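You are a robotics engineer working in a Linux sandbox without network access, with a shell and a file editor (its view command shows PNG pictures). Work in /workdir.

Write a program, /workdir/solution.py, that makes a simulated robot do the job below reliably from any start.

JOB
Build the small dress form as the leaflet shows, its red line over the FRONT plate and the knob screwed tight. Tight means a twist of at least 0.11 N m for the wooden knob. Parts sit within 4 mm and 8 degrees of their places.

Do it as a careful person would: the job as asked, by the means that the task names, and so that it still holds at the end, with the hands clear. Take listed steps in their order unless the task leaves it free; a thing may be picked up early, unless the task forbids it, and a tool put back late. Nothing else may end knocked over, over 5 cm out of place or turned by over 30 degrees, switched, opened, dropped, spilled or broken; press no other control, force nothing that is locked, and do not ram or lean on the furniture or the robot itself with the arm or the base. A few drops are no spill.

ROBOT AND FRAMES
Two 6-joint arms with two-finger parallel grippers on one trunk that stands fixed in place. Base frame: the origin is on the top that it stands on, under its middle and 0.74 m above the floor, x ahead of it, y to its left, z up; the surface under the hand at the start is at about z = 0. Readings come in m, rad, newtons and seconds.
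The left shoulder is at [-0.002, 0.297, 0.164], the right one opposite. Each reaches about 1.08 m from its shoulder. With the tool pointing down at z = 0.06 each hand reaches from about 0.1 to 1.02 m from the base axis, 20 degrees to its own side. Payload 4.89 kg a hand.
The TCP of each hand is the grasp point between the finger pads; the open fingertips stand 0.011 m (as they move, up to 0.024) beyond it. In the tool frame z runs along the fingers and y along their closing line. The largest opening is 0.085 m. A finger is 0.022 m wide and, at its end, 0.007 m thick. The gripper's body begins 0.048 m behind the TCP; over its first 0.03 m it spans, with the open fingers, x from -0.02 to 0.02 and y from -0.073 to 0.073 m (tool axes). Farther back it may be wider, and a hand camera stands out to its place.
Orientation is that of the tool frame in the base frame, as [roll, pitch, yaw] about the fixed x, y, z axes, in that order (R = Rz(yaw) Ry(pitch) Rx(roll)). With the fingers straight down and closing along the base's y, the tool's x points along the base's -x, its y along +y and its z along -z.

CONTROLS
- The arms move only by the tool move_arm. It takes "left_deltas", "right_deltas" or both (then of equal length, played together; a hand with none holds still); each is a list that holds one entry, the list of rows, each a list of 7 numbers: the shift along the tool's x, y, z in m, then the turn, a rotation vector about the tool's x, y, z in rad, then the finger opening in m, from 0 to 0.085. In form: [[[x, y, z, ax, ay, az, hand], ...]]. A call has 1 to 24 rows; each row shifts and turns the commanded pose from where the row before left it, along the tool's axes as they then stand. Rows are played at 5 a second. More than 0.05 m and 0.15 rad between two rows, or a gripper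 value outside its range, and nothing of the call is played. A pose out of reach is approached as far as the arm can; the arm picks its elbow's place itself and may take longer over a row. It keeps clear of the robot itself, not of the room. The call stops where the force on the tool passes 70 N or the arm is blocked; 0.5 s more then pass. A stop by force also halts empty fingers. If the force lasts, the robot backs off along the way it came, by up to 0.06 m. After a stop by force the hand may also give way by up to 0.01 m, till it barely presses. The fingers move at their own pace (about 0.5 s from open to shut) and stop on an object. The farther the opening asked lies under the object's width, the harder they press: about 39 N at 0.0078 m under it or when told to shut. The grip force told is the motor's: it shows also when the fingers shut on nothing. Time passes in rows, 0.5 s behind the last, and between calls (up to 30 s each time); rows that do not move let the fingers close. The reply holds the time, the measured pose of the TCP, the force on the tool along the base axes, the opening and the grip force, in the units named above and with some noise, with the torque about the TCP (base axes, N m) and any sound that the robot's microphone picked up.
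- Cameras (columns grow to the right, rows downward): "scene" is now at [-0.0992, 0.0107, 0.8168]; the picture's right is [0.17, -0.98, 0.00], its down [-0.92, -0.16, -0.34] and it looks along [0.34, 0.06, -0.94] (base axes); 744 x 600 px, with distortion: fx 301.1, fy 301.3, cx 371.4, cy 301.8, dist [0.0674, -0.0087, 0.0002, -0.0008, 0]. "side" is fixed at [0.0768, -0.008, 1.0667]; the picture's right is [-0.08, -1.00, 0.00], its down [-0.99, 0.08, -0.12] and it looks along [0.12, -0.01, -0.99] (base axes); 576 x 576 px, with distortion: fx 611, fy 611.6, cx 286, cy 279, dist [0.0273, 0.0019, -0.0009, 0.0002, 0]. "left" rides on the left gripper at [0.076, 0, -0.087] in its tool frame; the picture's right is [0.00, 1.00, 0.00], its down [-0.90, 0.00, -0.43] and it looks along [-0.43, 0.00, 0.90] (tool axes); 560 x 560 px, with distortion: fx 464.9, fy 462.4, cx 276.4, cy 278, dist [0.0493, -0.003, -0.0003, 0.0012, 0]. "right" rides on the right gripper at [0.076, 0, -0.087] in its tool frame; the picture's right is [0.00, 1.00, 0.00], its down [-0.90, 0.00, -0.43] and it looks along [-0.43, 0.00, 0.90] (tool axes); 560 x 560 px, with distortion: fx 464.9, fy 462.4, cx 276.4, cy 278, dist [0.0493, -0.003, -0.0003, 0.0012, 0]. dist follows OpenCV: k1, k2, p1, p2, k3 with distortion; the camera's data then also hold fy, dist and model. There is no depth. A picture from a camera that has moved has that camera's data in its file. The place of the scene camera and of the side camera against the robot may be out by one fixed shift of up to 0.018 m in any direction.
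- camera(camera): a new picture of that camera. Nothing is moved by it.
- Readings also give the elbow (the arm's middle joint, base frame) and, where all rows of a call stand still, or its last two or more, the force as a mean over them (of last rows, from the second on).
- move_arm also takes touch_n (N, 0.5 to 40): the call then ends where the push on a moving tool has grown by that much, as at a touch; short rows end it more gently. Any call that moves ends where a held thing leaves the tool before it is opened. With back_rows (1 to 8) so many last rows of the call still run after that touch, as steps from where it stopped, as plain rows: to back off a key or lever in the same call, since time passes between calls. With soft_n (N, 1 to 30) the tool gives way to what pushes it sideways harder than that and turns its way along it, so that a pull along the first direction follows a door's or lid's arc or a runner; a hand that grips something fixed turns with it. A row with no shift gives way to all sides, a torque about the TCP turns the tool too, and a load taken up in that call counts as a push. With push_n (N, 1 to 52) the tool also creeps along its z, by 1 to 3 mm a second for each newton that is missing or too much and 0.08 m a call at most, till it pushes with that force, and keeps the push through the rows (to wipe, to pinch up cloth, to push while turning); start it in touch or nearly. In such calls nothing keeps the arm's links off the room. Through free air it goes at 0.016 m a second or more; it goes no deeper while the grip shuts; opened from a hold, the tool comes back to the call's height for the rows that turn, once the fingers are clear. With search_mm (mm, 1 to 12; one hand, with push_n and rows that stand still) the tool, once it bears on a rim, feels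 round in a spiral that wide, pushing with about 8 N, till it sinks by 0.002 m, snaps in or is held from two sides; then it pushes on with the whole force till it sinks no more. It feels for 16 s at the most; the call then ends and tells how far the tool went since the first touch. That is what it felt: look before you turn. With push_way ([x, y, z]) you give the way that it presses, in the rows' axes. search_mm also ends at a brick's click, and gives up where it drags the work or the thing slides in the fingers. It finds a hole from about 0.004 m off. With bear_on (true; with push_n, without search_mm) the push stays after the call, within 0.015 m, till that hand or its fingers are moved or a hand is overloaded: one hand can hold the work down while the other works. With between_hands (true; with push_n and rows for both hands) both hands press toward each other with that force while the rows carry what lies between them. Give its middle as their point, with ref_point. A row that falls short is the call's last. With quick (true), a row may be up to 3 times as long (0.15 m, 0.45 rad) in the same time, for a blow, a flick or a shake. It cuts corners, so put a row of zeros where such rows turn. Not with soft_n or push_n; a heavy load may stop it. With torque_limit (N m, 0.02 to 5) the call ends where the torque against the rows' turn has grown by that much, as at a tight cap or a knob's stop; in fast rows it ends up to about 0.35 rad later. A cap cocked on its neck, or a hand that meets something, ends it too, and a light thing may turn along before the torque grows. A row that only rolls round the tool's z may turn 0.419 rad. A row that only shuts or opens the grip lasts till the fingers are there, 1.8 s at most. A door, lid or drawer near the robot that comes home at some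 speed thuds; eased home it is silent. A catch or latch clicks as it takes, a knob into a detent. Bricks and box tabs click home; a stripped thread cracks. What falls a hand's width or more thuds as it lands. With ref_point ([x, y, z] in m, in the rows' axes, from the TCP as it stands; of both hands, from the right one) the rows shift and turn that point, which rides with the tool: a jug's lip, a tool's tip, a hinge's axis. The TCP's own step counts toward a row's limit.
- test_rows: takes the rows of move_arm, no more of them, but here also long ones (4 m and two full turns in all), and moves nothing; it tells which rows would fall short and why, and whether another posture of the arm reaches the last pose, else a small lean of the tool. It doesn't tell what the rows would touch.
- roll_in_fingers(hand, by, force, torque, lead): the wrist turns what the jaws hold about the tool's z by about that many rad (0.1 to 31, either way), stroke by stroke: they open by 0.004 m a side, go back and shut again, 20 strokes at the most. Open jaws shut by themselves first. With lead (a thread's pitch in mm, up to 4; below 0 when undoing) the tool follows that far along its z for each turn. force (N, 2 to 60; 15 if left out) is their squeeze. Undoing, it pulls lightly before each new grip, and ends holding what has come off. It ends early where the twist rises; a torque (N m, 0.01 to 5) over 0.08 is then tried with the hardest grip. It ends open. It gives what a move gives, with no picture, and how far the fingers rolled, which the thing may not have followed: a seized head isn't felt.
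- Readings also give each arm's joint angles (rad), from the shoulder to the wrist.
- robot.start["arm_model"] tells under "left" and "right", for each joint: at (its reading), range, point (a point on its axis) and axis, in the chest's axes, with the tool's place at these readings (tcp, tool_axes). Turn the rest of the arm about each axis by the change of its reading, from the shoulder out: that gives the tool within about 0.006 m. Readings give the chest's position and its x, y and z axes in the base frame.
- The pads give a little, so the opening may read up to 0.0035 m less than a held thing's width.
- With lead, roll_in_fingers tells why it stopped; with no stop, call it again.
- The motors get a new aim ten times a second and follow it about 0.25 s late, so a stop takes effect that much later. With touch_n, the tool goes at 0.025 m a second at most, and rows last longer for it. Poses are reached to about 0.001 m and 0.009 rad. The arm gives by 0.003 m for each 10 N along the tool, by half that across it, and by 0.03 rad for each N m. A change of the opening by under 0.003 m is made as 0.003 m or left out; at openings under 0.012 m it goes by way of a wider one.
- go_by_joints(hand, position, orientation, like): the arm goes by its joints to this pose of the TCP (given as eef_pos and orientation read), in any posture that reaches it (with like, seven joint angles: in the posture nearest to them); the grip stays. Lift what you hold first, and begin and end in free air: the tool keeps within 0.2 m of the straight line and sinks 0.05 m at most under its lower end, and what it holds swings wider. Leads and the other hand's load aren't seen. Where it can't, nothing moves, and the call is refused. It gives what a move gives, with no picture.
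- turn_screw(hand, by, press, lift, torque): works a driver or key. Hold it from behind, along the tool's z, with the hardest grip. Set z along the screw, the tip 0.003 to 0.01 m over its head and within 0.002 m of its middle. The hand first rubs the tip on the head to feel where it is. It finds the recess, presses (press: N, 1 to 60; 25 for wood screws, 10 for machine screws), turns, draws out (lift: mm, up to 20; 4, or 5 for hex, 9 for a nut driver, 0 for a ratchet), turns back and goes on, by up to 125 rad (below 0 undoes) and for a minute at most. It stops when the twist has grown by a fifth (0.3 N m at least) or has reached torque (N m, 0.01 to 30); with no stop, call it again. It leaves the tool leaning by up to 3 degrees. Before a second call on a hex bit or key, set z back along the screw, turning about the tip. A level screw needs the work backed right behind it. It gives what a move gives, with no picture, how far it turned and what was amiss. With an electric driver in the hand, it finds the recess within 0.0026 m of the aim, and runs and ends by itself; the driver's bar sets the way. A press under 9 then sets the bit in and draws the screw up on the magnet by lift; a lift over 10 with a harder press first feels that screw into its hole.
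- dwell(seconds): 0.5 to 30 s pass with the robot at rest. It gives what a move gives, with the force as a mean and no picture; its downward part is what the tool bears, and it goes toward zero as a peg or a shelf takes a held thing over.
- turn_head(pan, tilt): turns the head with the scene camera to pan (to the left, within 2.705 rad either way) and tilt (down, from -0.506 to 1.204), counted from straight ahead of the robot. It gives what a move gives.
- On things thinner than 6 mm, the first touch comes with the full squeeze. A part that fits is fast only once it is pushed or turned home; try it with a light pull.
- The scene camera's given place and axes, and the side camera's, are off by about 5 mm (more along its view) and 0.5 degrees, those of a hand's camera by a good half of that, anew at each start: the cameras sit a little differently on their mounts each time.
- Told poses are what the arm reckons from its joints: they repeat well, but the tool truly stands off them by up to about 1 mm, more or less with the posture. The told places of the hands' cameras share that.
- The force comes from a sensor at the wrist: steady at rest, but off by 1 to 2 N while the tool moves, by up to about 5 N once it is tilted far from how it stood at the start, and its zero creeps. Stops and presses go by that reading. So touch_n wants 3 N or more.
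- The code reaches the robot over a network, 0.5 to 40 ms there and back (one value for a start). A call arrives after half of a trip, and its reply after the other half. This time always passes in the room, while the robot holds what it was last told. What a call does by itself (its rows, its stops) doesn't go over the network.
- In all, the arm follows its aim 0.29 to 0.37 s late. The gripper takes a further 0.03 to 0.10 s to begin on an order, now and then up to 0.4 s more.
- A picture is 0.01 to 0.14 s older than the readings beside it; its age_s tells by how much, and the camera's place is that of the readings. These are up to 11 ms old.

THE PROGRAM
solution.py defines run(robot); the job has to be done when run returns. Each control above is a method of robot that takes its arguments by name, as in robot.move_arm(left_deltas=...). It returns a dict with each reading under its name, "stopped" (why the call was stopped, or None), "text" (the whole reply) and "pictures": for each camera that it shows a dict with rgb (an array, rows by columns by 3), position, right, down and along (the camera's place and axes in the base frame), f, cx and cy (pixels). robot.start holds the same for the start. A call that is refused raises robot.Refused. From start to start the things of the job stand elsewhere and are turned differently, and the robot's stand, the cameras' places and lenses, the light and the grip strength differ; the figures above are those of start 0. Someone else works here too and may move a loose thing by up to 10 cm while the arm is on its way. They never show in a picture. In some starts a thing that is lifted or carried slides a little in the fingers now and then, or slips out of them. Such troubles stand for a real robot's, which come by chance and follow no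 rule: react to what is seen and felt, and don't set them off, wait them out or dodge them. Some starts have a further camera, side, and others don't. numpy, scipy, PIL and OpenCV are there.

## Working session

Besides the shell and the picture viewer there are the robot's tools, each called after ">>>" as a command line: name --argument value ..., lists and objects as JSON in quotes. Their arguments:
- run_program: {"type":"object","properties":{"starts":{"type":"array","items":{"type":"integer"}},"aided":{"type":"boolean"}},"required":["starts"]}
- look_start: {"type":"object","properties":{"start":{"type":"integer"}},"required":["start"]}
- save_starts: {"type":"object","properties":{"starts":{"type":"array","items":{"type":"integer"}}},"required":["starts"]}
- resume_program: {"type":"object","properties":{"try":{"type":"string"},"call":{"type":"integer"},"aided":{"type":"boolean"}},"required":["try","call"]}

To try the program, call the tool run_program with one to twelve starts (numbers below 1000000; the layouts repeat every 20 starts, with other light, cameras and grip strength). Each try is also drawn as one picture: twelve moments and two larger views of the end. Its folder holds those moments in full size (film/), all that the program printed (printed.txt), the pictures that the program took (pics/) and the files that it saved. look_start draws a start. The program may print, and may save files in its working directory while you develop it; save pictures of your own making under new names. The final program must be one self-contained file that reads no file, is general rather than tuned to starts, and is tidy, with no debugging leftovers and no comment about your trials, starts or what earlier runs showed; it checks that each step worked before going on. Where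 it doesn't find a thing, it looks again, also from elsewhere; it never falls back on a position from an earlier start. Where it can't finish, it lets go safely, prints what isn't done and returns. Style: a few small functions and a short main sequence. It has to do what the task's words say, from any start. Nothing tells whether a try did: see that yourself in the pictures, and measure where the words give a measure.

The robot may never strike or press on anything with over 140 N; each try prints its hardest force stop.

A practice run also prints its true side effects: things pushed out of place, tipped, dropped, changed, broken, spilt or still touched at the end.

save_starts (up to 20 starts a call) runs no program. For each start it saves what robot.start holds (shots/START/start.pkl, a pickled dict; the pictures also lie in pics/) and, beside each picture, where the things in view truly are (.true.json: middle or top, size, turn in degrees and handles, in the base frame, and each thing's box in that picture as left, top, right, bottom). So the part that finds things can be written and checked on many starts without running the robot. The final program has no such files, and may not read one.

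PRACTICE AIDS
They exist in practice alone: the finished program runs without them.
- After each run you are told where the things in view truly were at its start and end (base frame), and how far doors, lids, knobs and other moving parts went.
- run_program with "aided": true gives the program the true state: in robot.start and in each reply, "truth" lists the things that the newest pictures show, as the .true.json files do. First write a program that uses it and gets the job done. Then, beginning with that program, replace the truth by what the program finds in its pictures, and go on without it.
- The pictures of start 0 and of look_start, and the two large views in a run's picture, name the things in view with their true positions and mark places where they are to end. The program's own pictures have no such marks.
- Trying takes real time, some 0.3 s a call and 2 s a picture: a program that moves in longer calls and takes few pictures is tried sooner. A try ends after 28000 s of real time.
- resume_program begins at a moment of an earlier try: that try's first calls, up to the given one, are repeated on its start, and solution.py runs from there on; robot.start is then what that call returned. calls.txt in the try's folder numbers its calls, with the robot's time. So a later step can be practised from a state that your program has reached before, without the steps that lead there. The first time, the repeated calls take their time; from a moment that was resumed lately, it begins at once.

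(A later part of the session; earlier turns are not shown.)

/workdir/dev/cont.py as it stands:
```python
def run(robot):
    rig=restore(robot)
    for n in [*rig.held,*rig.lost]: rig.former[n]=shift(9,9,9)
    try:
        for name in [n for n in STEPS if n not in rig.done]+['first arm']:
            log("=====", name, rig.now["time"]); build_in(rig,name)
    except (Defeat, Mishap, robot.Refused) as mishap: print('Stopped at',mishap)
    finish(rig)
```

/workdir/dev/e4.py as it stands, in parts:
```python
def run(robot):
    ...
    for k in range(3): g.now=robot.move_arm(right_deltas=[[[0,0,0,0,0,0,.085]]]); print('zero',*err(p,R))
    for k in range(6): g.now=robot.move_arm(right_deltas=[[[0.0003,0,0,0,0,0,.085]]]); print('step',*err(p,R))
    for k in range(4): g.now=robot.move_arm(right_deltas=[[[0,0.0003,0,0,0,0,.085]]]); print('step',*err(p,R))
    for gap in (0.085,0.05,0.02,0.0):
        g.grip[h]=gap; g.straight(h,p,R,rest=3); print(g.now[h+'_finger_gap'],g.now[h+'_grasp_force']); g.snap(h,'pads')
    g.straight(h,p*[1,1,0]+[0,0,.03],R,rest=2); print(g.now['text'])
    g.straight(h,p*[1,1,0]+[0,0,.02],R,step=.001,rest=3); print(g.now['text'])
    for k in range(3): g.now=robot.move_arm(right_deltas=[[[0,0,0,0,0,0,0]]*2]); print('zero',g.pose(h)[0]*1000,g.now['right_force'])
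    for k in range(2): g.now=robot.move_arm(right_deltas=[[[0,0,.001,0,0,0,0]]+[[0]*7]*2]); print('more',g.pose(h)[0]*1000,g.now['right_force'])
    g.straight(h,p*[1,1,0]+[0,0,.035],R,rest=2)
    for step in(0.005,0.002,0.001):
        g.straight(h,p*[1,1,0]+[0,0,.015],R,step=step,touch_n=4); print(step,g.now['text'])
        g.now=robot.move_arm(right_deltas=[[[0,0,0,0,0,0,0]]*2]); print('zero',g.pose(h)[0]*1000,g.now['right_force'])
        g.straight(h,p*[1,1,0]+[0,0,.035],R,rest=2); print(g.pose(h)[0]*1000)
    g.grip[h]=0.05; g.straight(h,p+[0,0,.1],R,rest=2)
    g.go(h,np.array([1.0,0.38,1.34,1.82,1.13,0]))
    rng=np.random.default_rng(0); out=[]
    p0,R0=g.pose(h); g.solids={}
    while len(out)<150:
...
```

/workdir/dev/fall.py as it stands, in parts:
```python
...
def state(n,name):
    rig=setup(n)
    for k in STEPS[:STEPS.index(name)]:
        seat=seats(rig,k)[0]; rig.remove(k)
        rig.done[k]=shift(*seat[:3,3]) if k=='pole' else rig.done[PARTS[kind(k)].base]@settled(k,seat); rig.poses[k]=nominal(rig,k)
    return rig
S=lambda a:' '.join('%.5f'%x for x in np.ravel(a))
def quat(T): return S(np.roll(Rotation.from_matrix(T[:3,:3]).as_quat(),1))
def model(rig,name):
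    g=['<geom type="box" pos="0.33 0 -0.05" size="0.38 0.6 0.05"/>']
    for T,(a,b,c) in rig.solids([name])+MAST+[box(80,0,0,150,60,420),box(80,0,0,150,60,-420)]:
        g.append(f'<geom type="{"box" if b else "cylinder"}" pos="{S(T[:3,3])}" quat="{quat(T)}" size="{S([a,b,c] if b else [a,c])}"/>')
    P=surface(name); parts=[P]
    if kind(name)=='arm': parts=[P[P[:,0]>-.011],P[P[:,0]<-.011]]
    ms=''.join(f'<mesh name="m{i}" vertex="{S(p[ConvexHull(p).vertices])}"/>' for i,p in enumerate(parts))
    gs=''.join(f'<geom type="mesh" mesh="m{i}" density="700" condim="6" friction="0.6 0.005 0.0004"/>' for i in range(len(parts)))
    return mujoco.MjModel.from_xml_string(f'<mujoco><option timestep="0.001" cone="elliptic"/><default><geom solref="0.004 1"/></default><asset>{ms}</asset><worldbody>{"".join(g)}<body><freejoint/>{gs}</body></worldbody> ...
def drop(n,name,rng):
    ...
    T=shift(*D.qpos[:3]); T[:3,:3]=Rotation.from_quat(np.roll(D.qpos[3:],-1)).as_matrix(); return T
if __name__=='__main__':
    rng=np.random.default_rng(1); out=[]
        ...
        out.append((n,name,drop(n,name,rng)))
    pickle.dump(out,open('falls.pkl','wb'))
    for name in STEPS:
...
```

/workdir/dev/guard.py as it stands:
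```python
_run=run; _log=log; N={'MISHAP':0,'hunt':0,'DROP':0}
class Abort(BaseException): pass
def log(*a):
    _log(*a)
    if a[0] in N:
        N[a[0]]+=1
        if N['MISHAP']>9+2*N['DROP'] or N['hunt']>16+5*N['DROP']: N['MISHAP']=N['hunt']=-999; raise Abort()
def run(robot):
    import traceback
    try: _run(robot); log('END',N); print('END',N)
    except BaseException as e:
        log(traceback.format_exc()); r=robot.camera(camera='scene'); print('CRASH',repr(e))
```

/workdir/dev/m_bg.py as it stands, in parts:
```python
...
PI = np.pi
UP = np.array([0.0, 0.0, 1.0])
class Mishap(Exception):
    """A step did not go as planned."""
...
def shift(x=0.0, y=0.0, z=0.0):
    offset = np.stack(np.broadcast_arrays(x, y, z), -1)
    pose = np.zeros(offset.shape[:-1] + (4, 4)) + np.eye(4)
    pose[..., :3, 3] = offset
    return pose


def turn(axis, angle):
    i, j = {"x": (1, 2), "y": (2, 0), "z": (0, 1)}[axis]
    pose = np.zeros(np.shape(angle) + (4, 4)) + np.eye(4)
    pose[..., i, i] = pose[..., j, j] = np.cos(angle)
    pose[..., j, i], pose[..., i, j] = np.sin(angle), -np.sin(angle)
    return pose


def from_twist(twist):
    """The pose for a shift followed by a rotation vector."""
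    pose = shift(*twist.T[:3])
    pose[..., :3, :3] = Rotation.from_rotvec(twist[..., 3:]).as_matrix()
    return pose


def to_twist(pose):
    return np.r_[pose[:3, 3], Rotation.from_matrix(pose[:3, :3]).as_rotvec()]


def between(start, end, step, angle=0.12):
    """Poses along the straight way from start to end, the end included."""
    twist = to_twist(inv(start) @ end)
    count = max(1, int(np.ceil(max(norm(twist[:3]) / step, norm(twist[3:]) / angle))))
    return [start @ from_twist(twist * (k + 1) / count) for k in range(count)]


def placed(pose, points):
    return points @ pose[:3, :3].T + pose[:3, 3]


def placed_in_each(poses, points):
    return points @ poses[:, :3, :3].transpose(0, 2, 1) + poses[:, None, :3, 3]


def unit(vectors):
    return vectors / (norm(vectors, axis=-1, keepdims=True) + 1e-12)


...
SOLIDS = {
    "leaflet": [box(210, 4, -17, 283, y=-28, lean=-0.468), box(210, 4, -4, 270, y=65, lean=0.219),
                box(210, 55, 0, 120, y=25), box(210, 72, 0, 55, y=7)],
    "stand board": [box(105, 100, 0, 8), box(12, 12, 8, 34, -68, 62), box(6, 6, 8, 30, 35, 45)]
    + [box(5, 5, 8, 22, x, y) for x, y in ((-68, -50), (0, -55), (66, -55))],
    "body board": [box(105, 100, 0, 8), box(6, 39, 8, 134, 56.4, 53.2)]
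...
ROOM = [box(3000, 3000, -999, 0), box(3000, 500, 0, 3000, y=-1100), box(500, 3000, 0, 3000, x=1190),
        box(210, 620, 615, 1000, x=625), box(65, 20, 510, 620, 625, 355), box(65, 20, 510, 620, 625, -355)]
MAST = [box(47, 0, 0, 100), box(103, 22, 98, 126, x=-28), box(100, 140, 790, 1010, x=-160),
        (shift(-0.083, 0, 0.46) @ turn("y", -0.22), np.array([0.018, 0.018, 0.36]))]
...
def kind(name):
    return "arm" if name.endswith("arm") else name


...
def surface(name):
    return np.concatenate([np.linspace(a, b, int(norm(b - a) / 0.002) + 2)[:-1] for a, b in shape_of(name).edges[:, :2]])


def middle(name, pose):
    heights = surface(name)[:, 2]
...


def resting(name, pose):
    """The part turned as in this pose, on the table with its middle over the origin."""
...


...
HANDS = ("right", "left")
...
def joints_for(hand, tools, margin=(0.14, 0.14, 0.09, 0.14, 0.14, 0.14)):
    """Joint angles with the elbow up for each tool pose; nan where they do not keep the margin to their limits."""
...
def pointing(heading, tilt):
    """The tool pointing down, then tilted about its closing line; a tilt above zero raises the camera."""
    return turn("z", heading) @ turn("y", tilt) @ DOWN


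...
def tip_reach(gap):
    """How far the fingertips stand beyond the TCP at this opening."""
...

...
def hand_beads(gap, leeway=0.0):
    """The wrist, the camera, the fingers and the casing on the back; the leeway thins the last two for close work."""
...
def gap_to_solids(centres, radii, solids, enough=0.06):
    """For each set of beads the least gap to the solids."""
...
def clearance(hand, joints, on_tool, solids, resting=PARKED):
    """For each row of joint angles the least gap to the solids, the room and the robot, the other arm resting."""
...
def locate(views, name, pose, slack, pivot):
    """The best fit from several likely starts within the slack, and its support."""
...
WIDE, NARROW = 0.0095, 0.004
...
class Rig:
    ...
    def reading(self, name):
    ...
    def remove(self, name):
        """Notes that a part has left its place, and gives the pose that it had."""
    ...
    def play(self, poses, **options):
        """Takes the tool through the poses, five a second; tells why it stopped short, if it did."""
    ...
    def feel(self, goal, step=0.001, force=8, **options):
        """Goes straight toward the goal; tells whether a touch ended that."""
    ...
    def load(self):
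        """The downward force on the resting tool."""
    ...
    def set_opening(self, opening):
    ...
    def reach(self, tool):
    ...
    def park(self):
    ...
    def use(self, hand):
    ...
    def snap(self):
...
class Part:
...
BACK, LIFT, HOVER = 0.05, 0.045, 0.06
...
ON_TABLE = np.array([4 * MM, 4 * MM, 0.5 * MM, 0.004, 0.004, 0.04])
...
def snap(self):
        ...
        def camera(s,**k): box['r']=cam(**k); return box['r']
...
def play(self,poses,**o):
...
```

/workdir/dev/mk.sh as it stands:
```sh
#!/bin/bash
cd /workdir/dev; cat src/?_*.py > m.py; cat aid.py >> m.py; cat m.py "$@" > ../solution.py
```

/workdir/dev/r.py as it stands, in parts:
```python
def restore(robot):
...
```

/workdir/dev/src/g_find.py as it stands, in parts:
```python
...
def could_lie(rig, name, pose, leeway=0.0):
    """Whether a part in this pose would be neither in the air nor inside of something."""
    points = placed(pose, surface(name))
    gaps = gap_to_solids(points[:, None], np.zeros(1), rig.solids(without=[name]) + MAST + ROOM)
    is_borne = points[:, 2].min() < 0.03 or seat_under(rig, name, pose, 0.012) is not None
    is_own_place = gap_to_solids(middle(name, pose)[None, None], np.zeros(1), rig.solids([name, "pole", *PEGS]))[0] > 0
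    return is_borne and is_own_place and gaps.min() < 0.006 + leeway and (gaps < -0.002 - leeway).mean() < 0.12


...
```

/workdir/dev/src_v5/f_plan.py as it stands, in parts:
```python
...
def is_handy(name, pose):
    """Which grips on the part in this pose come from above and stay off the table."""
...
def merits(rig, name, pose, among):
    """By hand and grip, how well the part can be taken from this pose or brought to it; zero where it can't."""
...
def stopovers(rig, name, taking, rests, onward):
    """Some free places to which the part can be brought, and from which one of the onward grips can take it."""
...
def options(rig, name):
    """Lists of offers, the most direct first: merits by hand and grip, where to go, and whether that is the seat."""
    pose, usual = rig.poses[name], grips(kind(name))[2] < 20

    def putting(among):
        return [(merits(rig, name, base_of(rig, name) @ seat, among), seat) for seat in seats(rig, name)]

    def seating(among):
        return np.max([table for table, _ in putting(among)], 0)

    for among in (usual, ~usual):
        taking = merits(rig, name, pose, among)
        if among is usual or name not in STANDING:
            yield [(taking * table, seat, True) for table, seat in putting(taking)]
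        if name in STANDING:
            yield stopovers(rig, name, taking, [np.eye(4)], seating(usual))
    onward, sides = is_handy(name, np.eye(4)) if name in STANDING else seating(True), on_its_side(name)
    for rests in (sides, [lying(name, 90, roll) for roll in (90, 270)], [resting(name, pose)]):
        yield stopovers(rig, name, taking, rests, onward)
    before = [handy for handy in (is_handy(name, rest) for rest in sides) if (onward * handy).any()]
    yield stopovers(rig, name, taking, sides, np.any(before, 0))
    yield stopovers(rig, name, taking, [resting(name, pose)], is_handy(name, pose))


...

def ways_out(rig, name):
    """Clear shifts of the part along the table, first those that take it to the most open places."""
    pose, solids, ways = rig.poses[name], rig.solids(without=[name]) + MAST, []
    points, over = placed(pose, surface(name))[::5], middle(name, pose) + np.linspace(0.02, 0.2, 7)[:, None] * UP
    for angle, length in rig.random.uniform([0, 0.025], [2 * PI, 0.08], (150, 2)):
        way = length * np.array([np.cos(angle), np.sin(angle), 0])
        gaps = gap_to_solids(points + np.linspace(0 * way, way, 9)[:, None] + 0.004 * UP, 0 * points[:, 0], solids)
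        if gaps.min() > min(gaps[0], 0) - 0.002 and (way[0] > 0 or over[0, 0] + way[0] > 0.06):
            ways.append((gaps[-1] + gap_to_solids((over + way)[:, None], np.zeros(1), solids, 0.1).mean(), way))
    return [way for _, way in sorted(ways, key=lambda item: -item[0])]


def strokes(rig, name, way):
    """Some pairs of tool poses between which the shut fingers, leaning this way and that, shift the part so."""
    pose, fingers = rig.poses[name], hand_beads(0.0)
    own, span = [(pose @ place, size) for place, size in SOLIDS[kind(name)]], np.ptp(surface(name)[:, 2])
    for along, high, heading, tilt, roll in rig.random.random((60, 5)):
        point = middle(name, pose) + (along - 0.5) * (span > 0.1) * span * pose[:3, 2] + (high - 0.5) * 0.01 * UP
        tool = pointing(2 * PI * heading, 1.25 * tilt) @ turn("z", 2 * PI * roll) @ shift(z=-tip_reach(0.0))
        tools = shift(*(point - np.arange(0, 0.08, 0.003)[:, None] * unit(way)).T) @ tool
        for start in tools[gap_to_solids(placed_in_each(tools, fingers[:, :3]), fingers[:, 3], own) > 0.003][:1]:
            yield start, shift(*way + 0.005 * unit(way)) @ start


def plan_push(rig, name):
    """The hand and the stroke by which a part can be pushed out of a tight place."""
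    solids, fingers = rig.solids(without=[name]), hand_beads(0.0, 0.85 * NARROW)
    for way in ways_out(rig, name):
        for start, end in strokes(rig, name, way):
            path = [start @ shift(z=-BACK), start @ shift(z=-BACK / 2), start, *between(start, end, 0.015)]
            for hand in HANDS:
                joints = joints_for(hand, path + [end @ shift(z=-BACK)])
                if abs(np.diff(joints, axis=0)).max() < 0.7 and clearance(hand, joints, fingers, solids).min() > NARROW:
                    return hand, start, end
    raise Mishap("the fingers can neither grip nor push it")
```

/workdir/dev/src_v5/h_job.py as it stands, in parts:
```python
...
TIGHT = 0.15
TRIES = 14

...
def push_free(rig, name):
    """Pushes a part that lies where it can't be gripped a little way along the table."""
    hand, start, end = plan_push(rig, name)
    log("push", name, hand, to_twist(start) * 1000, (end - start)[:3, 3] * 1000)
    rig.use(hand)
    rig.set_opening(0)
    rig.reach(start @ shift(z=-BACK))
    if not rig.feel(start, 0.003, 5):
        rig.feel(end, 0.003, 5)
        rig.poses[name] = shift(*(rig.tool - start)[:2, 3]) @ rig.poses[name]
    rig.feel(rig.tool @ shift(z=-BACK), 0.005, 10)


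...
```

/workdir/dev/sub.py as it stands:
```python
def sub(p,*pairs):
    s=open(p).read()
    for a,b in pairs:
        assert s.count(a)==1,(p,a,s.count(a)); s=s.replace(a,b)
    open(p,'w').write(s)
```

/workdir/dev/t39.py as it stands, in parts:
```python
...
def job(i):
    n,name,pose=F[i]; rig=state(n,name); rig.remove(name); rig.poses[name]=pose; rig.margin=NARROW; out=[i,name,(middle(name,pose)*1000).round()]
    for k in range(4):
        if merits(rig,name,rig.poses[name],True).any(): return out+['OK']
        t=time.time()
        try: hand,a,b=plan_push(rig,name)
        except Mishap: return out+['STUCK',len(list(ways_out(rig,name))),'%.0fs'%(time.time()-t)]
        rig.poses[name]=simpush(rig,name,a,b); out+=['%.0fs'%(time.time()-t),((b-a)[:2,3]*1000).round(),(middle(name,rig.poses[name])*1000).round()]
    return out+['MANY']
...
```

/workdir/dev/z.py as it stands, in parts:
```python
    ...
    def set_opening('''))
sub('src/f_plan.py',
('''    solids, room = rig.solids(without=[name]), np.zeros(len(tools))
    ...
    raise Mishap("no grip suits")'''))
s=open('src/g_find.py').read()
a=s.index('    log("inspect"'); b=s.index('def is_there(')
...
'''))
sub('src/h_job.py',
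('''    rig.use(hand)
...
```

```bash
cd /workdir/dev; cat > x3.py <<'E'
def drags(rig, name, way):
    pose, fingers = rig.poses[name], hand_beads(0.0)
    own = [(pose @ place, size) for place, size in SOLIDS[kind(name)]]
    for heading, tilt, roll in rig.random.random((200, 3)):
        tool = pointing(2 * PI * heading, 1.0 * tilt) @ turn("z", 2 * PI * roll) @ shift(z=-tip_reach(0.0))
        tools = shift(*(middle(name, pose) + np.arange(0, 0.08, 0.003)[:, None] * UP).T) @ tool
        for start in tools[gap_to_solids(placed_in_each(tools, fingers[:, :3]), fingers[:, 3], own) > 0.003][:1]:
            yield start, shift(*way) @ start
def drag(rig,name,way):
    solids, fingers = rig.solids(without=[name]), hand_beads(0.0, 0.85 * NARROW)
    for start, end in drags(rig, name, np.array(way)):
        path = [start @ shift(z=-BACK), start @ shift(z=-BACK / 2), start, *between(start, end, 0.015)]
        ok=[hand for hand in HANDS for joints in [joints_for(hand, path + [end @ shift(z=-BACK)])] if abs(np.diff(joints, axis=0)).max() < 0.7 and clearance(hand, joints, fingers, solids).min() > NARROW]
        if ok: break
    else: print('none'); return
    print(ok,start)
    rig.use(ok[-1]); rig.set_opening(0); rig.reach(start @ shift(z=-BACK)); rig.feel(start,.003,5)
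    print(rig.feel(shift(z=-.025)@start,force=6),rig.tool[:3,3],rig.load()); a=rig.tool
    for k in range(3):
        print(rig.feel(shift(*np.array(way)/3)@rig.tool,.003,15),rig.tool[:3,3],rig.reading('force'))
    rig.snap()
    rig.feel(shift(z=.01)@rig.tool,.003,15); rig.feel(rig.tool @ shift(z=-BACK), 0.005, 10)
def run(robot):
    rig=restore(robot); rig.lost={}
    rig.poses['hip']=from_twist(np.array([656.7,360.1,50.2,-2358.,-2066.3,13.5])/1000)
    drag(rig,'hip',[-.08,0,0])
    rig.park(); robot.camera(camera='scene')
E
python res.py 32.237 55 > r.py; ./mk.sh r.py x3.py
```

```text
(no output)
```

>>> resume_program --try "032_start237" --call 190

```text
start 237: the program ran to its end; ended at 554 s after 14 calls; force stops 0; side effects: none; picture: runs/033_start237/film.png
truly, at the start (base frame, m): iron foot middle [0.169, -0.01, 0.019], turned -76.0 degrees; square pole middle [0.181, 0.293, 0.131], turned -90.0 degrees; pin dish middle [0.164, 0.19, 0.021], turned -90.0 degrees; wooden column middle [0.069, 0.293, 0.029], turned -90.0 degrees; hip piece middle [0.076, -0.156, 0.033], turned -89.0 degrees; waist piece middle [0.077, -0.26, 0.022], turned -89.0 degrees; bust piece middle [0.171, -0.158, 0.046], turned -89.0 degrees; neck plate middle [0.064, 0.225, 0.013], turned -90.0 degrees; arm middle [0.157, -0.283, 0.083], turned -89.0 degrees; arm middle [0.207, -0.281, 0.083], turned -89.0 degrees; wooden knob middle [0.064, 0.159, 0.022], turned -90.0 degrees; dress form leaflet middle [0.359, -0.003, 0.133], turned -91.0 degrees; body parts board middle [0.127, -0.207, 0.067], turned -89.0 degrees
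truly, at the end (base frame, m): iron foot middle [0.169, -0.01, 0.019], turned -76.0 degrees; square pole middle [0.169, -0.008, 0.135], turned 14.0 degrees; pin dish middle [0.169, -0.01, 0.044], turned -167.0 degrees; wooden column middle [0.169, -0.01, 0.063], turned -76.0 degrees; hip piece middle [0.66, 0.361, 0.025], turned 82.0 degrees; waist piece middle [0.076, -0.26, 0.022], turned -88.0 degrees; bust piece middle [0.17, -0.158, 0.046], turned -88.0 degrees; neck plate middle [0.064, 0.225, 0.013], turned -90.0 degrees; arm middle [0.157, -0.283, 0.083], turned -88.0 degrees; arm middle [0.207, -0.281, 0.083], turned -88.0 degrees; wooden knob middle [0.064, 0.158, 0.022], turned -90.0 degrees
['left'] [[-0.931 -0.134  0.339  0.648]
 [-0.278  0.863 -0.422  0.37 ]
 [-0.236 -0.487 -0.841  0.079]
 [ 0.     0.     0.     1.   ]]
True [0.648 0.37  0.074] 0.8
False [0.621 0.37  0.074] [-0.7  0.  -2.1]
False [0.595 0.37  0.074] [-0.5  0.  -2.6]
False [0.568 0.37  0.074] [-0.4 -1.1 -2.2]
```

```bash
cd /workdir/dev; python - <<'E'
from sub import sub
sub('x3.py',('''    for k in range(3):
        print(rig.feel(shift(*np.array(way)/3)@rig.tool,.003,15),rig.tool[:3,3],rig.reading('force'))
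''','''    for k in range(2):
        print(rig.play([rig.tool]*3+between(rig.tool,shift(*np.array(way)/2)@rig.tool,.004),push_n=10,push_way=(-rig.tool[2,:3]).tolist()),rig.tool[:3,3],rig.reading('force'),rig.now['text'][-300:])
'''))
E
./mk.sh r.py x3.py
```

```text
(no output)
```

>>> resume_program --try "032_start237" --call 190

```text
start 237: the program ran to its end; ended at 554 s after 13 calls; force stops 0; side effects: none; picture: runs/034_start237/film.png
truly, at the start (base frame, m): iron foot middle [0.169, -0.01, 0.019], turned -76.0 degrees; square pole middle [0.181, 0.293, 0.131], turned -90.0 degrees; pin dish middle [0.164, 0.19, 0.021], turned -90.0 degrees; wooden column middle [0.069, 0.293, 0.029], turned -90.0 degrees; hip piece middle [0.076, -0.156, 0.033], turned -89.0 degrees; waist piece middle [0.077, -0.26, 0.022], turned -89.0 degrees; bust piece middle [0.171, -0.158, 0.046], turned -89.0 degrees; neck plate middle [0.064, 0.225, 0.013], turned -90.0 degrees; arm middle [0.157, -0.283, 0.083], turned -89.0 degrees; arm middle [0.207, -0.281, 0.083], turned -89.0 degrees; wooden knob middle [0.064, 0.159, 0.022], turned -90.0 degrees; dress form leaflet middle [0.359, -0.003, 0.133], turned -91.0 degrees; body parts board middle [0.127, -0.207, 0.067], turned -89.0 degrees
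truly, at the end (base frame, m): iron foot middle [0.169, -0.01, 0.019], turned -76.0 degrees; square pole middle [0.169, -0.008, 0.135], turned 14.0 degrees; pin dish middle [0.169, -0.01, 0.044], turned -167.0 degrees; wooden column middle [0.169, -0.01, 0.063], turned -76.0 degrees; hip piece middle [0.623, 0.363, 0.026], turned 90.0 degrees; waist piece middle [0.076, -0.26, 0.022], turned -88.0 degrees; bust piece middle [0.17, -0.158, 0.046], turned -88.0 degrees; neck plate middle [0.064, 0.225, 0.013], turned -90.0 degrees; arm middle [0.157, -0.283, 0.083], turned -88.0 degrees; arm middle [0.207, -0.281, 0.083], turned -88.0 degrees; wooden knob middle [0.064, 0.158, 0.022], turned -90.0 degrees
['left'] [[-0.931 -0.134  0.339  0.648]
 [-0.278  0.863 -0.422  0.37 ]
 [-0.236 -0.487 -0.841  0.079]
 [ 0.     0.     0.     1.   ]]
True [0.648 0.37  0.074] 1.5
None [0.609 0.372 0.076] [-2.5  2.3  9.8] gles: [1.48, -0.086, 0.0, 0.323, 0.239, 1.564, -0.017]
right_elbow: [0.05, -0.4552, 0.587]
left joints allow a turn about the tool's z of: [2.793, -3.142]
chest position: [0.0, 0.0001, 0.164]
chest axes: [[1.0, 0.0, 0.0002], [0.0, 1.0, 0.0001], [-0.0002, -0.0001, 1.0]]
head pan, tilt: [0.002, 1.161]
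None [0.568 0.371 0.051] [-0.3  0.3 -1.2] right_joint angles: [1.48, -0.086, 0.0, 0.323, 0.239, 1.564, -0.017]
right_elbow: [0.05, -0.4552, 0.587]
left joints allow a turn about the tool's z of: [2.793, -3.142]
chest position: [0.0, 0.0001, 0.164]
chest axes: [[1.0, 0.0, 0.0], [0.0, 1.0, 0.0], [0.0, 0.0, 1.0]]
head pan, tilt: [0.002, 1.161]
```

```bash
cd /workdir/dev; python - <<'E'
from sub import sub
sub('x3.py',('''    for k in range(2):
        print(rig.play([rig.tool]*3+between(rig.tool,shift(*np.array(way)/2)@rig.tool,.004),push_n=10,push_way=(-rig.tool[2,:3]).tolist()),rig.tool[:3,3],rig.reading('force'),rig.now['text'][-300:])
''','''    for k in range(4):
        print(rig.play([rig.tool]*3+between(rig.tool,shift(*np.array(way)/8)@rig.tool,.002),push_n=8,push_way=(-rig.tool[2,:3]).tolist()),rig.tool[:3,3],rig.reading('force'))
        v=rig.snap(); P=rig.poses['hip']; P,s=max([locate([v],'hip',shift(x=x)@P,2*ON_TABLE,shift(*middle('hip',P))) for x in (0,-.01)],key=lambda f:f[1]); rig.poses['hip']=P; print('   hip',P[:3,3],s)
'''))
E
./mk.sh r.py x3.py
```

```text
(no output)
```

>>> resume_program --try "032_start237" --call 190

```text
start 237: the program ran to its end; ended at 559 s after 19 calls; force stops 0; side effects: none; picture: runs/035_start237/film.png
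truly, at the start (base frame, m): iron foot middle [0.169, -0.01, 0.019], turned -76.0 degrees; square pole middle [0.181, 0.293, 0.131], turned -90.0 degrees; pin dish middle [0.164, 0.19, 0.021], turned -90.0 degrees; wooden column middle [0.069, 0.293, 0.029], turned -90.0 degrees; hip piece middle [0.076, -0.156, 0.033], turned -89.0 degrees; waist piece middle [0.077, -0.26, 0.022], turned -89.0 degrees; bust piece middle [0.171, -0.158, 0.046], turned -89.0 degrees; neck plate middle [0.064, 0.225, 0.013], turned -90.0 degrees; arm middle [0.157, -0.283, 0.083], turned -89.0 degrees; arm middle [0.207, -0.281, 0.083], turned -89.0 degrees; wooden knob middle [0.064, 0.159, 0.022], turned -90.0 degrees; dress form leaflet middle [0.359, -0.003, 0.133], turned -91.0 degrees; body parts board middle [0.127, -0.207, 0.067], turned -89.0 degrees
truly, at the end (base frame, m): iron foot middle [0.169, -0.01, 0.019], turned -76.0 degrees; square pole middle [0.169, -0.008, 0.135], turned 14.0 degrees; pin dish middle [0.169, -0.01, 0.044], turned -167.0 degrees; wooden column middle [0.169, -0.01, 0.063], turned -76.0 degrees; hip piece middle [0.616, 0.365, 0.026], turned 80.0 degrees; waist piece middle [0.076, -0.26, 0.022], turned -88.0 degrees; bust piece middle [0.17, -0.158, 0.046], turned -88.0 degrees; neck plate middle [0.064, 0.225, 0.013], turned -90.0 degrees; arm middle [0.157, -0.283, 0.083], turned -88.0 degrees; arm middle [0.207, -0.281, 0.083], turned -88.0 degrees; wooden knob middle [0.064, 0.158, 0.022], turned -90.0 degrees
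['left'] [[-0.931 -0.134  0.339  0.648]
 [-0.278  0.863 -0.422  0.37 ]
 [-0.236 -0.487 -0.841  0.079]
 [ 0.     0.     0.     1.   ]]
True [0.649 0.37  0.074] 1.7
None [0.639 0.371 0.075] [-0.2  1.2 10.4]
   hip [0.659 0.362 0.052] 0.37584144
None [0.63  0.372 0.076] [1.8 2.4 8.4]
   hip [0.655 0.36  0.052] 0.42177936
None [0.619 0.371 0.078] [-0.4  2.5 11.6]
   hip [0.656 0.359 0.052] 0.46678644
None [0.609 0.371 0.077] [-2.8  2.   8. ]
   hip [0.654 0.359 0.051] 0.44173983
```

```bash
cd /workdir/dev; cat > e.py <<'E'
from sub import sub
s=open('src/f_plan.py').read()
i=s.index('def ways_out')
s=s[:i]+'''def ways_out(rig, name):
    """Clear shifts of the part along the table, first those that take it to the most open places."""
    pose, solids, ways = rig.poses[name], rig.solids(without=[name]) + MAST + ROOM[1:], []
    points, over = placed(pose, surface(name))[::5], middle(name, pose) + np.linspace(0.02, 0.2, 7)[:, None] * UP
    for angle, length in rig.random.uniform([0, 0.025], [2 * PI, 0.1], (200, 2)):
        way = length * np.array([np.cos(angle), np.sin(angle), 0])
        gaps = gap_to_solids(points + np.linspace(0 * way, way, 9)[:, None] + 0.004 * UP, 0 * points[:, 0], solids)
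        if gaps.min() > min(gaps[0], 0) - 0.002 and (way[0] > 0 or over[0, 0] + way[0] > 0.06):
            ways.append((gaps[-1] + gap_to_solids((over + way)[:, None], np.zeros(1), solids, 0.1).mean(), way))
    return [way for _, way in sorted(ways, key=lambda item: -item[0])]


def pokes(rig, name, side):
    """Some poses of the tool in which the shut fingers, leaning this way and that, all but touch that side of a part."""
    pose, fingers = rig.poses[name], hand_beads(0.0)
    own, span = [(pose @ place, size) for place, size in SOLIDS[kind(name)]], np.ptp(surface(name)[:, 2])
    for along, high, heading, tilt, roll in rig.random.random((50, 5)):
        point = middle(name, pose) + (along - 0.5) * (span > 0.1) * span * pose[:3, 2] + (high - 0.5) * 0.01 * UP
        tool = pointing(2 * PI * heading, 1.25 * tilt) @ turn("z", 2 * PI * roll) @ shift(z=-tip_reach(0.0))
        tools = shift(*(point + np.arange(0, 0.08, 0.003)[:, None] * side).T) @ tool
        yield from tools[gap_to_solids(placed_in_each(tools, fingers[:, :3]), fingers[:, 3], own) > 0.003][:1]


def plan_push(rig, name):
    """How to get a part out of a tight place: the hand, its start, its way, and whether it drags the part by its top."""
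    solids, fingers = rig.solids(without=[name]), hand_beads(0.0, 0.85 * NARROW)
    for way in ways_out(rig, name):
        for side, is_drag in ((-unit(way), False), (UP, True)):
            for start in pokes(rig, name, side):
                path = [start @ shift(z=-BACK), start @ shift(z=-BACK / 2), start]
                path += between(start, shift(*way) @ start, 0.015) + [shift(*way) @ path[0]]
                for hand in HANDS:
                    joints = joints_for(hand, path)
                    is_smooth = abs(np.diff(joints, axis=0)).max() < 0.7
                    if is_smooth and clearance(hand, joints, fingers, solids).min() > NARROW:
                        return hand, start, way, is_drag
    raise Mishap("the fingers can neither grip nor push it")

'''
open('src/f_plan.py','w').write(s)
sub('src/f_plan.py',
('''    before = [handy for handy in (is_handy(name, rest) for rest in sides) if (onward * handy).any()]
    yield stopovers(rig, name, taking, sides, np.any(before, 0))
    yield stopovers(rig, name, taking, [resting(name, pose)], is_handy(name, pose))
''','''    for _ in range(3):      # each time one more stopover away from the seat
        onward = np.any([handy for handy in (is_handy(name, rest) for rest in sides) if (onward * handy).any()], 0)
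        yield stopovers(rig, name, taking, sides, onward)
    if rig.margin == NARROW:
        yield stopovers(rig, name, taking, [resting(name, pose)], is_handy(name, pose))
'''))
sub('src/g_find.py',('rig.solids(without=[name]) + MAST + ROOM)','rig.solids(without=[name]) + MAST + ROOM[:1])'))
sub('src/h_job.py',
('''    """Pushes a part that lies where it can't be gripped a little way along the table."""
    hand, start, end = plan_push(rig, name)
    log("push", name, hand, to_twist(start) * 1000, (end - start)[:3, 3] * 1000)
''','''    """Pushes or drags a part that lies where it can't be gripped a little way along the table."""
    hand, start, way, is_drag = plan_push(rig, name)
    log("push", name, hand, to_twist(start) * 1000, way * 1000, is_drag)
'''),
('''    if not rig.feel(start, 0.003, 5):
        rig.feel(end, 0.003, 5)
        rig.poses[name] = shift(*(rig.tool - start)[:2, 3]) @ rig.poses[name]
''','''    touched = rig.feel(start, 0.003, 5)
    if is_drag and (touched or rig.feel(shift(z=-0.02) @ start, force=5)):
        stroke = [rig.tool] * 3 + between(rig.tool, shift(*way) @ rig.tool, 0.003)
        rig.play(stroke, push_n=8, push_way=(-UP @ start[:3, :3]).tolist())
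    elif not touched:
        rig.feel(shift(*way) @ rig.tool, 0.003, 5)
    rig.poses[name] = shift(*(rig.tool - start)[:2, 3]) @ rig.poses[name]
'''),('TRIES = 14','TRIES = 18'))
E
python e.py; ./mk.sh guard.py
cat > t51.py <<'E'
from fall import *
import fall
from multiprocessing import Pool
F=pickle.load(open('falls.pkl','rb'))
def simpush(rig,name,start,way,drag):
    class X:
        class MjModel:
            from_xml_string=staticmethod(lambda s:s)
    fall.mujoco=X; s=model(rig,name); fall.mujoco=mujoco
    j='<joint type="slide" axis="0 0 1" damping="300"/>' if drag else ''
    s=s.replace('</worldbody>',f'<geom type="box" pos="1.2 0 0" size=".5 2 2"/><body pos="{S(start[:3,3])}" gravcomp="1"><inertial pos="0 0 0" mass="1" diaginertia="1 1 1"/><joint type="slide" axis="1 0 0" armature="1000"/><joint type="slide" axis="0 1 0" armature="1000"/><body gravcomp="1">{j}<geom type="box" mass="0.5" priority="1" quat="{quat(start)}" size="0.011 0.007 0.02" pos="{S(start[:3,2]*(tip_reach(0.)-.02))}" friction="0.8"/></body></body></worldbody>')
    s=s.replace('friction="0.6 ','priority="0" friction="0.45 ').replace('<geom solref="0.004 1"/>','<geom solref="0.004 1" friction="0.45"/>')
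    M=mujoco.MjModel.from_xml_string(s); D=mujoco.MjData(M); T=rig.poses[name]
    D.qpos[:7]=np.r_[T[:3,3],np.array(quat(T).split(),float)]
    if drag: D.qfrc_applied[8]=-8; mujoco.mj_step(M,D,900)
    for k in range(int(norm(way)/.025*1000)): D.qvel[6:8]=unit(way)[:2]*.025; mujoco.mj_step(M,D)
    D.qpos[6]=5; D.qvel[6:]=0; mujoco.mj_step(M,D,2000)
    T=shift(*D.qpos[:3]); T[:3,:3]=Rotation.from_quat(np.roll(D.qpos[3:7],-1)).as_matrix(); return T
def at(name,xyz,R): return shift(*np.array(xyz)-middle(name,R))@R
F+=[(4,'column',at('column',[.066,.005,.0141],turn('z',1.146)@turn('y',PI/2))),(4,'column',at('column',[.048,-.039,.0141],turn('z',.93)@turn('y',PI/2))),(17,'hip',from_twist(np.array([656.7,360.1,50.2,-2358.,-2066.3,13.5])/1000))]
def job(i):
    n,name,pose=F[i]; rig=state(n,name); rig.remove(name); rig.poses[name]=pose; rig.margin=NARROW; out=[i,name,(middle(name,pose)*1000).round().astype(int)]; t=time.time()
    for k in range(6):
        if rig.poses[name][2,3]<-.1: return out+['OFF']
        if merits(rig,name,rig.poses[name],True).any(): return out+['OK','%.0fs'%(time.time()-t)]
        try: hand,a,way,drag=plan_push(rig,name)
        except Mishap:
            out+=['stuck']
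            if out.count('stuck')>1: break
            continue
        rig.poses[name]=simpush(rig,name,a,way,drag); out+=['D' if drag else 'P',(way[:2]*1000).round().astype(int),(middle(name,rig.poses[name])*1000).round().astype(int)]
    return out+['FAIL','%.0fs'%(time.time()-t)]
if __name__=='__main__':
    I=[i for i,r in pickle.load(open('g.pkl','rb')) if r=='no']+[400,401,402] if len(sys.argv)<2 else eval(sys.argv[1])
    for r in Pool(2).imap(job,I): print(*r,flush=True)
E
timeout 575 python t51.py | sed 's/  */ /g'
```

```text
multiprocessing.pool.RemoteTraceback: 
"""
Traceback (most recent call last):
  File "/workdir/dev/t51.py", line 26, in job
    try: hand,a,way,drag=plan_push(rig,name)
                         ~~~~~~~~~^^^^^^^^^^
  File "/workdir/dev/m.py", line 1107, in plan_push
    raise Mishap("the fingers can neither grip nor push it")
m.Mishap: the fingers can neither grip nor push it

During handling of the above exception, another exception occurred:

Traceback (most recent call last):
  File "/workdir/dev/t51.py", line 29, in job
    if out.count('stuck')>1: break
       ~~~~~~~~~^^^^^^^^^
ValueError: The truth value of an array with more than one element is ambiguous. Use a.any() or a.all()
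"""

The above exception was the direct cause of the following exception:

Traceback (most recent call last):
  File "/workdir/dev/t51.py", line 35, in <module>
    for r in Pool(2).imap(job,I): print(*r,flush=True)
             ~~~~~~~~~~~~^^^^^^^
ValueError: The truth value of an array with more than one element is ambiguous. Use a.any() or a.all()
```

```bash
cd /workdir/dev; sed -i "s/out.count('stuck')>1/str(out).count('stuck')>1/" t51.py; (python t51.py > o2.txt 2>&1 &) ; sleep 570; sed 's/  */ /g' o2.txt
```

```text
4 waist [ 124 -279 30] P [-29 -68] [ 115 -331 19] stuck P [ 3 -25] [ 137 -342 14] D [90 -8] [ 156 -352 14] D [ 45 -37] [ 180 -370 14] OK 127s
6 neck plate [60 17 5] D [12 66] [60 15 5] D [26 91] [ 92 112 -5] D [-24 -38] [76 50 5] OK 19s
16 neck plate [97 17 5] D [-13 54] [89 8 5] D [-15 62] [76 80 -5] D [28 -8] [53 66 5] OK 13s
21 dish [73 18 11] D [12 66] [88 91 3] OK 9s
22 column [29 61 14] D [33 33] [19 84 21] OK 6s
23 hip [ 63 -81 25] D [ 30 -18] [ 85 -32 54] D [ -3 -65] [ 71 -62 38] OK 7s
33 hip [ 66 -55 28] D [ 0 -31] [228 -66 25] OK 3s
85 bust [ 73 -51 34] D [ -5 -38] [143 -95 32] OK 2s
86 neck plate [ 74 -14 5] D [ 8 -48] [75 3 5] D [-14 76] [60 88 -5] D [ 31 -21] [55 35 5] D [33 37] [94 79 -5] D [-24 -7] [75 80 -5] D [26 -7] [94 81 -5] FAIL 18s
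92 column [62 21 14] D [60 53] [304 268 14] OK 2s
94 waist [ 99 -41 22] D [ -5 -26] [ 92 -59 14] OK 2s
97 knob [66 11 13] D [26 48] [61 9 14] D [29 55] [63 -2 14] D [26 74] [60 -8 14] stuck D [28 31] [ 59 -14 14] stuck FAIL 130s
113 hip [179 -82 31] P [65 35] [234 -52 25] OK 4s
117 knob [88 21 13] D [-2 43] [83 18 14] OK 9s
142 column [ 85 316 22] D [76 44] [101 297 29] OK 16s
146 neck plate [105 24 15] D [-2 43] [89 22 5] OK 9s
WARNING: Nan, Inf or huge value in QACC at DOF 0. The simulation is unstable. Time = 3.9890.

147 knob [96 31 27] D [-32 38] [98 24 27] D [-33 24] [98 23 27] D [-34 77] [100 17 27] D [-21 22] [100 14 27] P [-19 23] [90 29 27] D [-5 97] [92 21 27] FAIL 147s
150 pole [ 72 106 5] P [ 56 -19] [128 2 19] OK 2s
174 waist [ 126 -278 30] D [-42 39] [ 110 -322 40] P [-12 -44] [ 326 -444 14] OK 24s
193 hip [81 18 28] P [ 2 68] [94 81 25] OK 3s
194 waist [ 66 -27 14] D [ 21 -21] [164 260 38] OK 2s
199 second arm [ 77 -80 9] P [30 -7] [-2207 -5063 -9870] OFF
333 hip [ 27 -85 29] D [ 32 -27] [ 82 -51 25] OK 4s
363 hip [ 49 -88 25] P [ 27 -13] [ 78 -112 31] OK 3s
373 hip [ 74 -60 30] D [ 52 -31] [ 10 -86 29] OK 3s
381 dish [113 -18 21] D [-53 -77] [ 79 -21 14] OK 15s
389 second arm [56 9 9] D [ 4 29] [-181 116 95] OK 6s
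390 pole [165 398 10] D [30 91] [147 414 9] D [ 6 98] [149 432 9] D [-49 82] [162 458 5] D [-2 58] [170 472 5] D [ 6 43] [172 485 5] P [66 66] [157 547 5] FAIL 3s
400 column [66 5 14] D [34 67] [91 32 21] OK 7s
401 column [ 48 -39 14] D [ 8 -48] [ 2 -103 14] OK 3s
402 hip [656 360 25] D [-92 -26] [658 364 25] OK 3s
```

```bash
cd /workdir/dev; cat > e.py <<'E'
from sub import sub
sub('src/f_plan.py',
('''    """Clear shifts of the part along the table, first those that take it to the most open places."""''',
'''    """Clear shifts of the part along the table, each with how open a place it leads to."""'''),
('''    return [way for _, way in sorted(ways, key=lambda item: -item[0])]
''','''    return ways
'''),
('''    for way in ways_out(rig, name):
        for side, is_drag in ((-unit(way), False), (UP, True)):
            for start in pokes(rig, name, side):
                path = [start @ shift(z=-BACK), start @ shift(z=-BACK / 2), start]
                path += between(start, shift(*way) @ start, 0.015) + [shift(*way) @ path[0]]
                for hand in HANDS:
                    joints = joints_for(hand, path)
                    is_smooth = abs(np.diff(joints, axis=0)).max() < 0.7
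                    if is_smooth and clearance(hand, joints, fingers, solids).min() > NARROW:
                        return hand, start, way, is_drag
''','''    offers = [(merit, way, is_drag) for merit, way in ways_out(rig, name) for is_drag in (False, True)]
    reluctance = rig.random.uniform(0.01, 0.05)     # a push is surer than a drag
    for _, way, is_drag in sorted(offers, key=lambda offer: reluctance * offer[2] - offer[0]):
        for start in pokes(rig, name, UP if is_drag else -unit(way)):
            path = [start @ shift(z=-BACK), start @ shift(z=-BACK / 2), start]
            path += between(start, shift(*way) @ start, 0.015) + [shift(*way) @ path[0]]
            for hand in HANDS:
                joints = joints_for(hand, path)
                if abs(np.diff(joints, axis=0)).max() < 0.7 and clearance(hand, joints, fingers, solids).min() > NARROW:
                    return hand, start, way, is_drag
'''))
sub('t51.py',("    M=mujoco","    s=s.replace('density=\"700\"','density=\"7000\"').replace('timestep=\"0.001\"','timestep=\"0.001\" integrator=\"implicitfast\" impratio=\"5\"').replace('solref=\"0.004 1\"','solref=\"0.004 1\" solimp=\"0.98 0.995 0.001\"')\n    M=mujoco"))
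E
python e.py; python res.py 30.224 38 > r.py; ./mk.sh r.py cont.py guard.py;  (nice python t51.py > o2.txt 2>&1 &); sleep 3
```

```text
(no output)
```

>>> resume_program --try "030_start224" --call 135

```text
start 224: the program ran to its end; ended at 1577 s after 475 calls; force stops 0; side effects: none; picture: runs/036_start224/film.png
truly, at the start (base frame, m): iron foot middle [0.143, -0.026, 0.019], turned -100.0 degrees; square pole middle [0.181, 0.293, 0.131], turned -90.0 degrees; pin dish middle [0.164, 0.19, 0.021], turned -90.0 degrees; wooden column middle [0.069, 0.293, 0.029], turned -90.0 degrees; hip piece middle [0.08, -0.184, 0.033], turned -89.0 degrees; waist piece middle [0.083, -0.288, 0.022], turned -86.0 degrees; bust piece middle [0.176, -0.184, 0.046], turned -89.0 degrees; neck plate middle [0.064, 0.225, 0.013], turned -90.0 degrees; arm middle [0.165, -0.308, 0.083], turned -88.0 degrees; arm middle [0.215, -0.307, 0.083], turned -88.0 degrees; wooden knob middle [0.064, 0.159, 0.022], turned -90.0 degrees; dress form leaflet middle [0.401, 0.037, 0.133], turned -85.0 degrees; body parts board middle [0.133, -0.233, 0.067], turned -88.0 degrees; stand parts board middle [0.119, 0.225, 0.017], turned -90.0 degrees
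truly, at the end (base frame, m): iron foot middle [0.143, -0.026, 0.019], turned -100.0 degrees; square pole middle [0.143, -0.026, 0.135], turned -101.0 degrees; pin dish middle [0.143, -0.026, 0.044], turned 80.0 degrees; wooden column middle [0.143, -0.026, 0.063], turned 79.0 degrees; hip piece middle [0.145, -0.026, 0.109], turned -101.0 degrees; waist piece middle [0.143, -0.026, 0.148], turned -101.0 degrees; bust piece middle [0.14, -0.026, 0.2], turned -102.0 degrees; neck plate middle [0.144, -0.027, 0.243], turned -12.0 degrees; arm middle [0.132, -0.079, 0.159], turned -102.0 degrees; arm middle [0.154, 0.025, 0.159], turned 78.0 degrees; wooden knob middle [0.144, -0.026, 0.262], turned 21.0 degrees
END {'MISHAP': 0, 'hunt': 5, 'DROP': 0}
```

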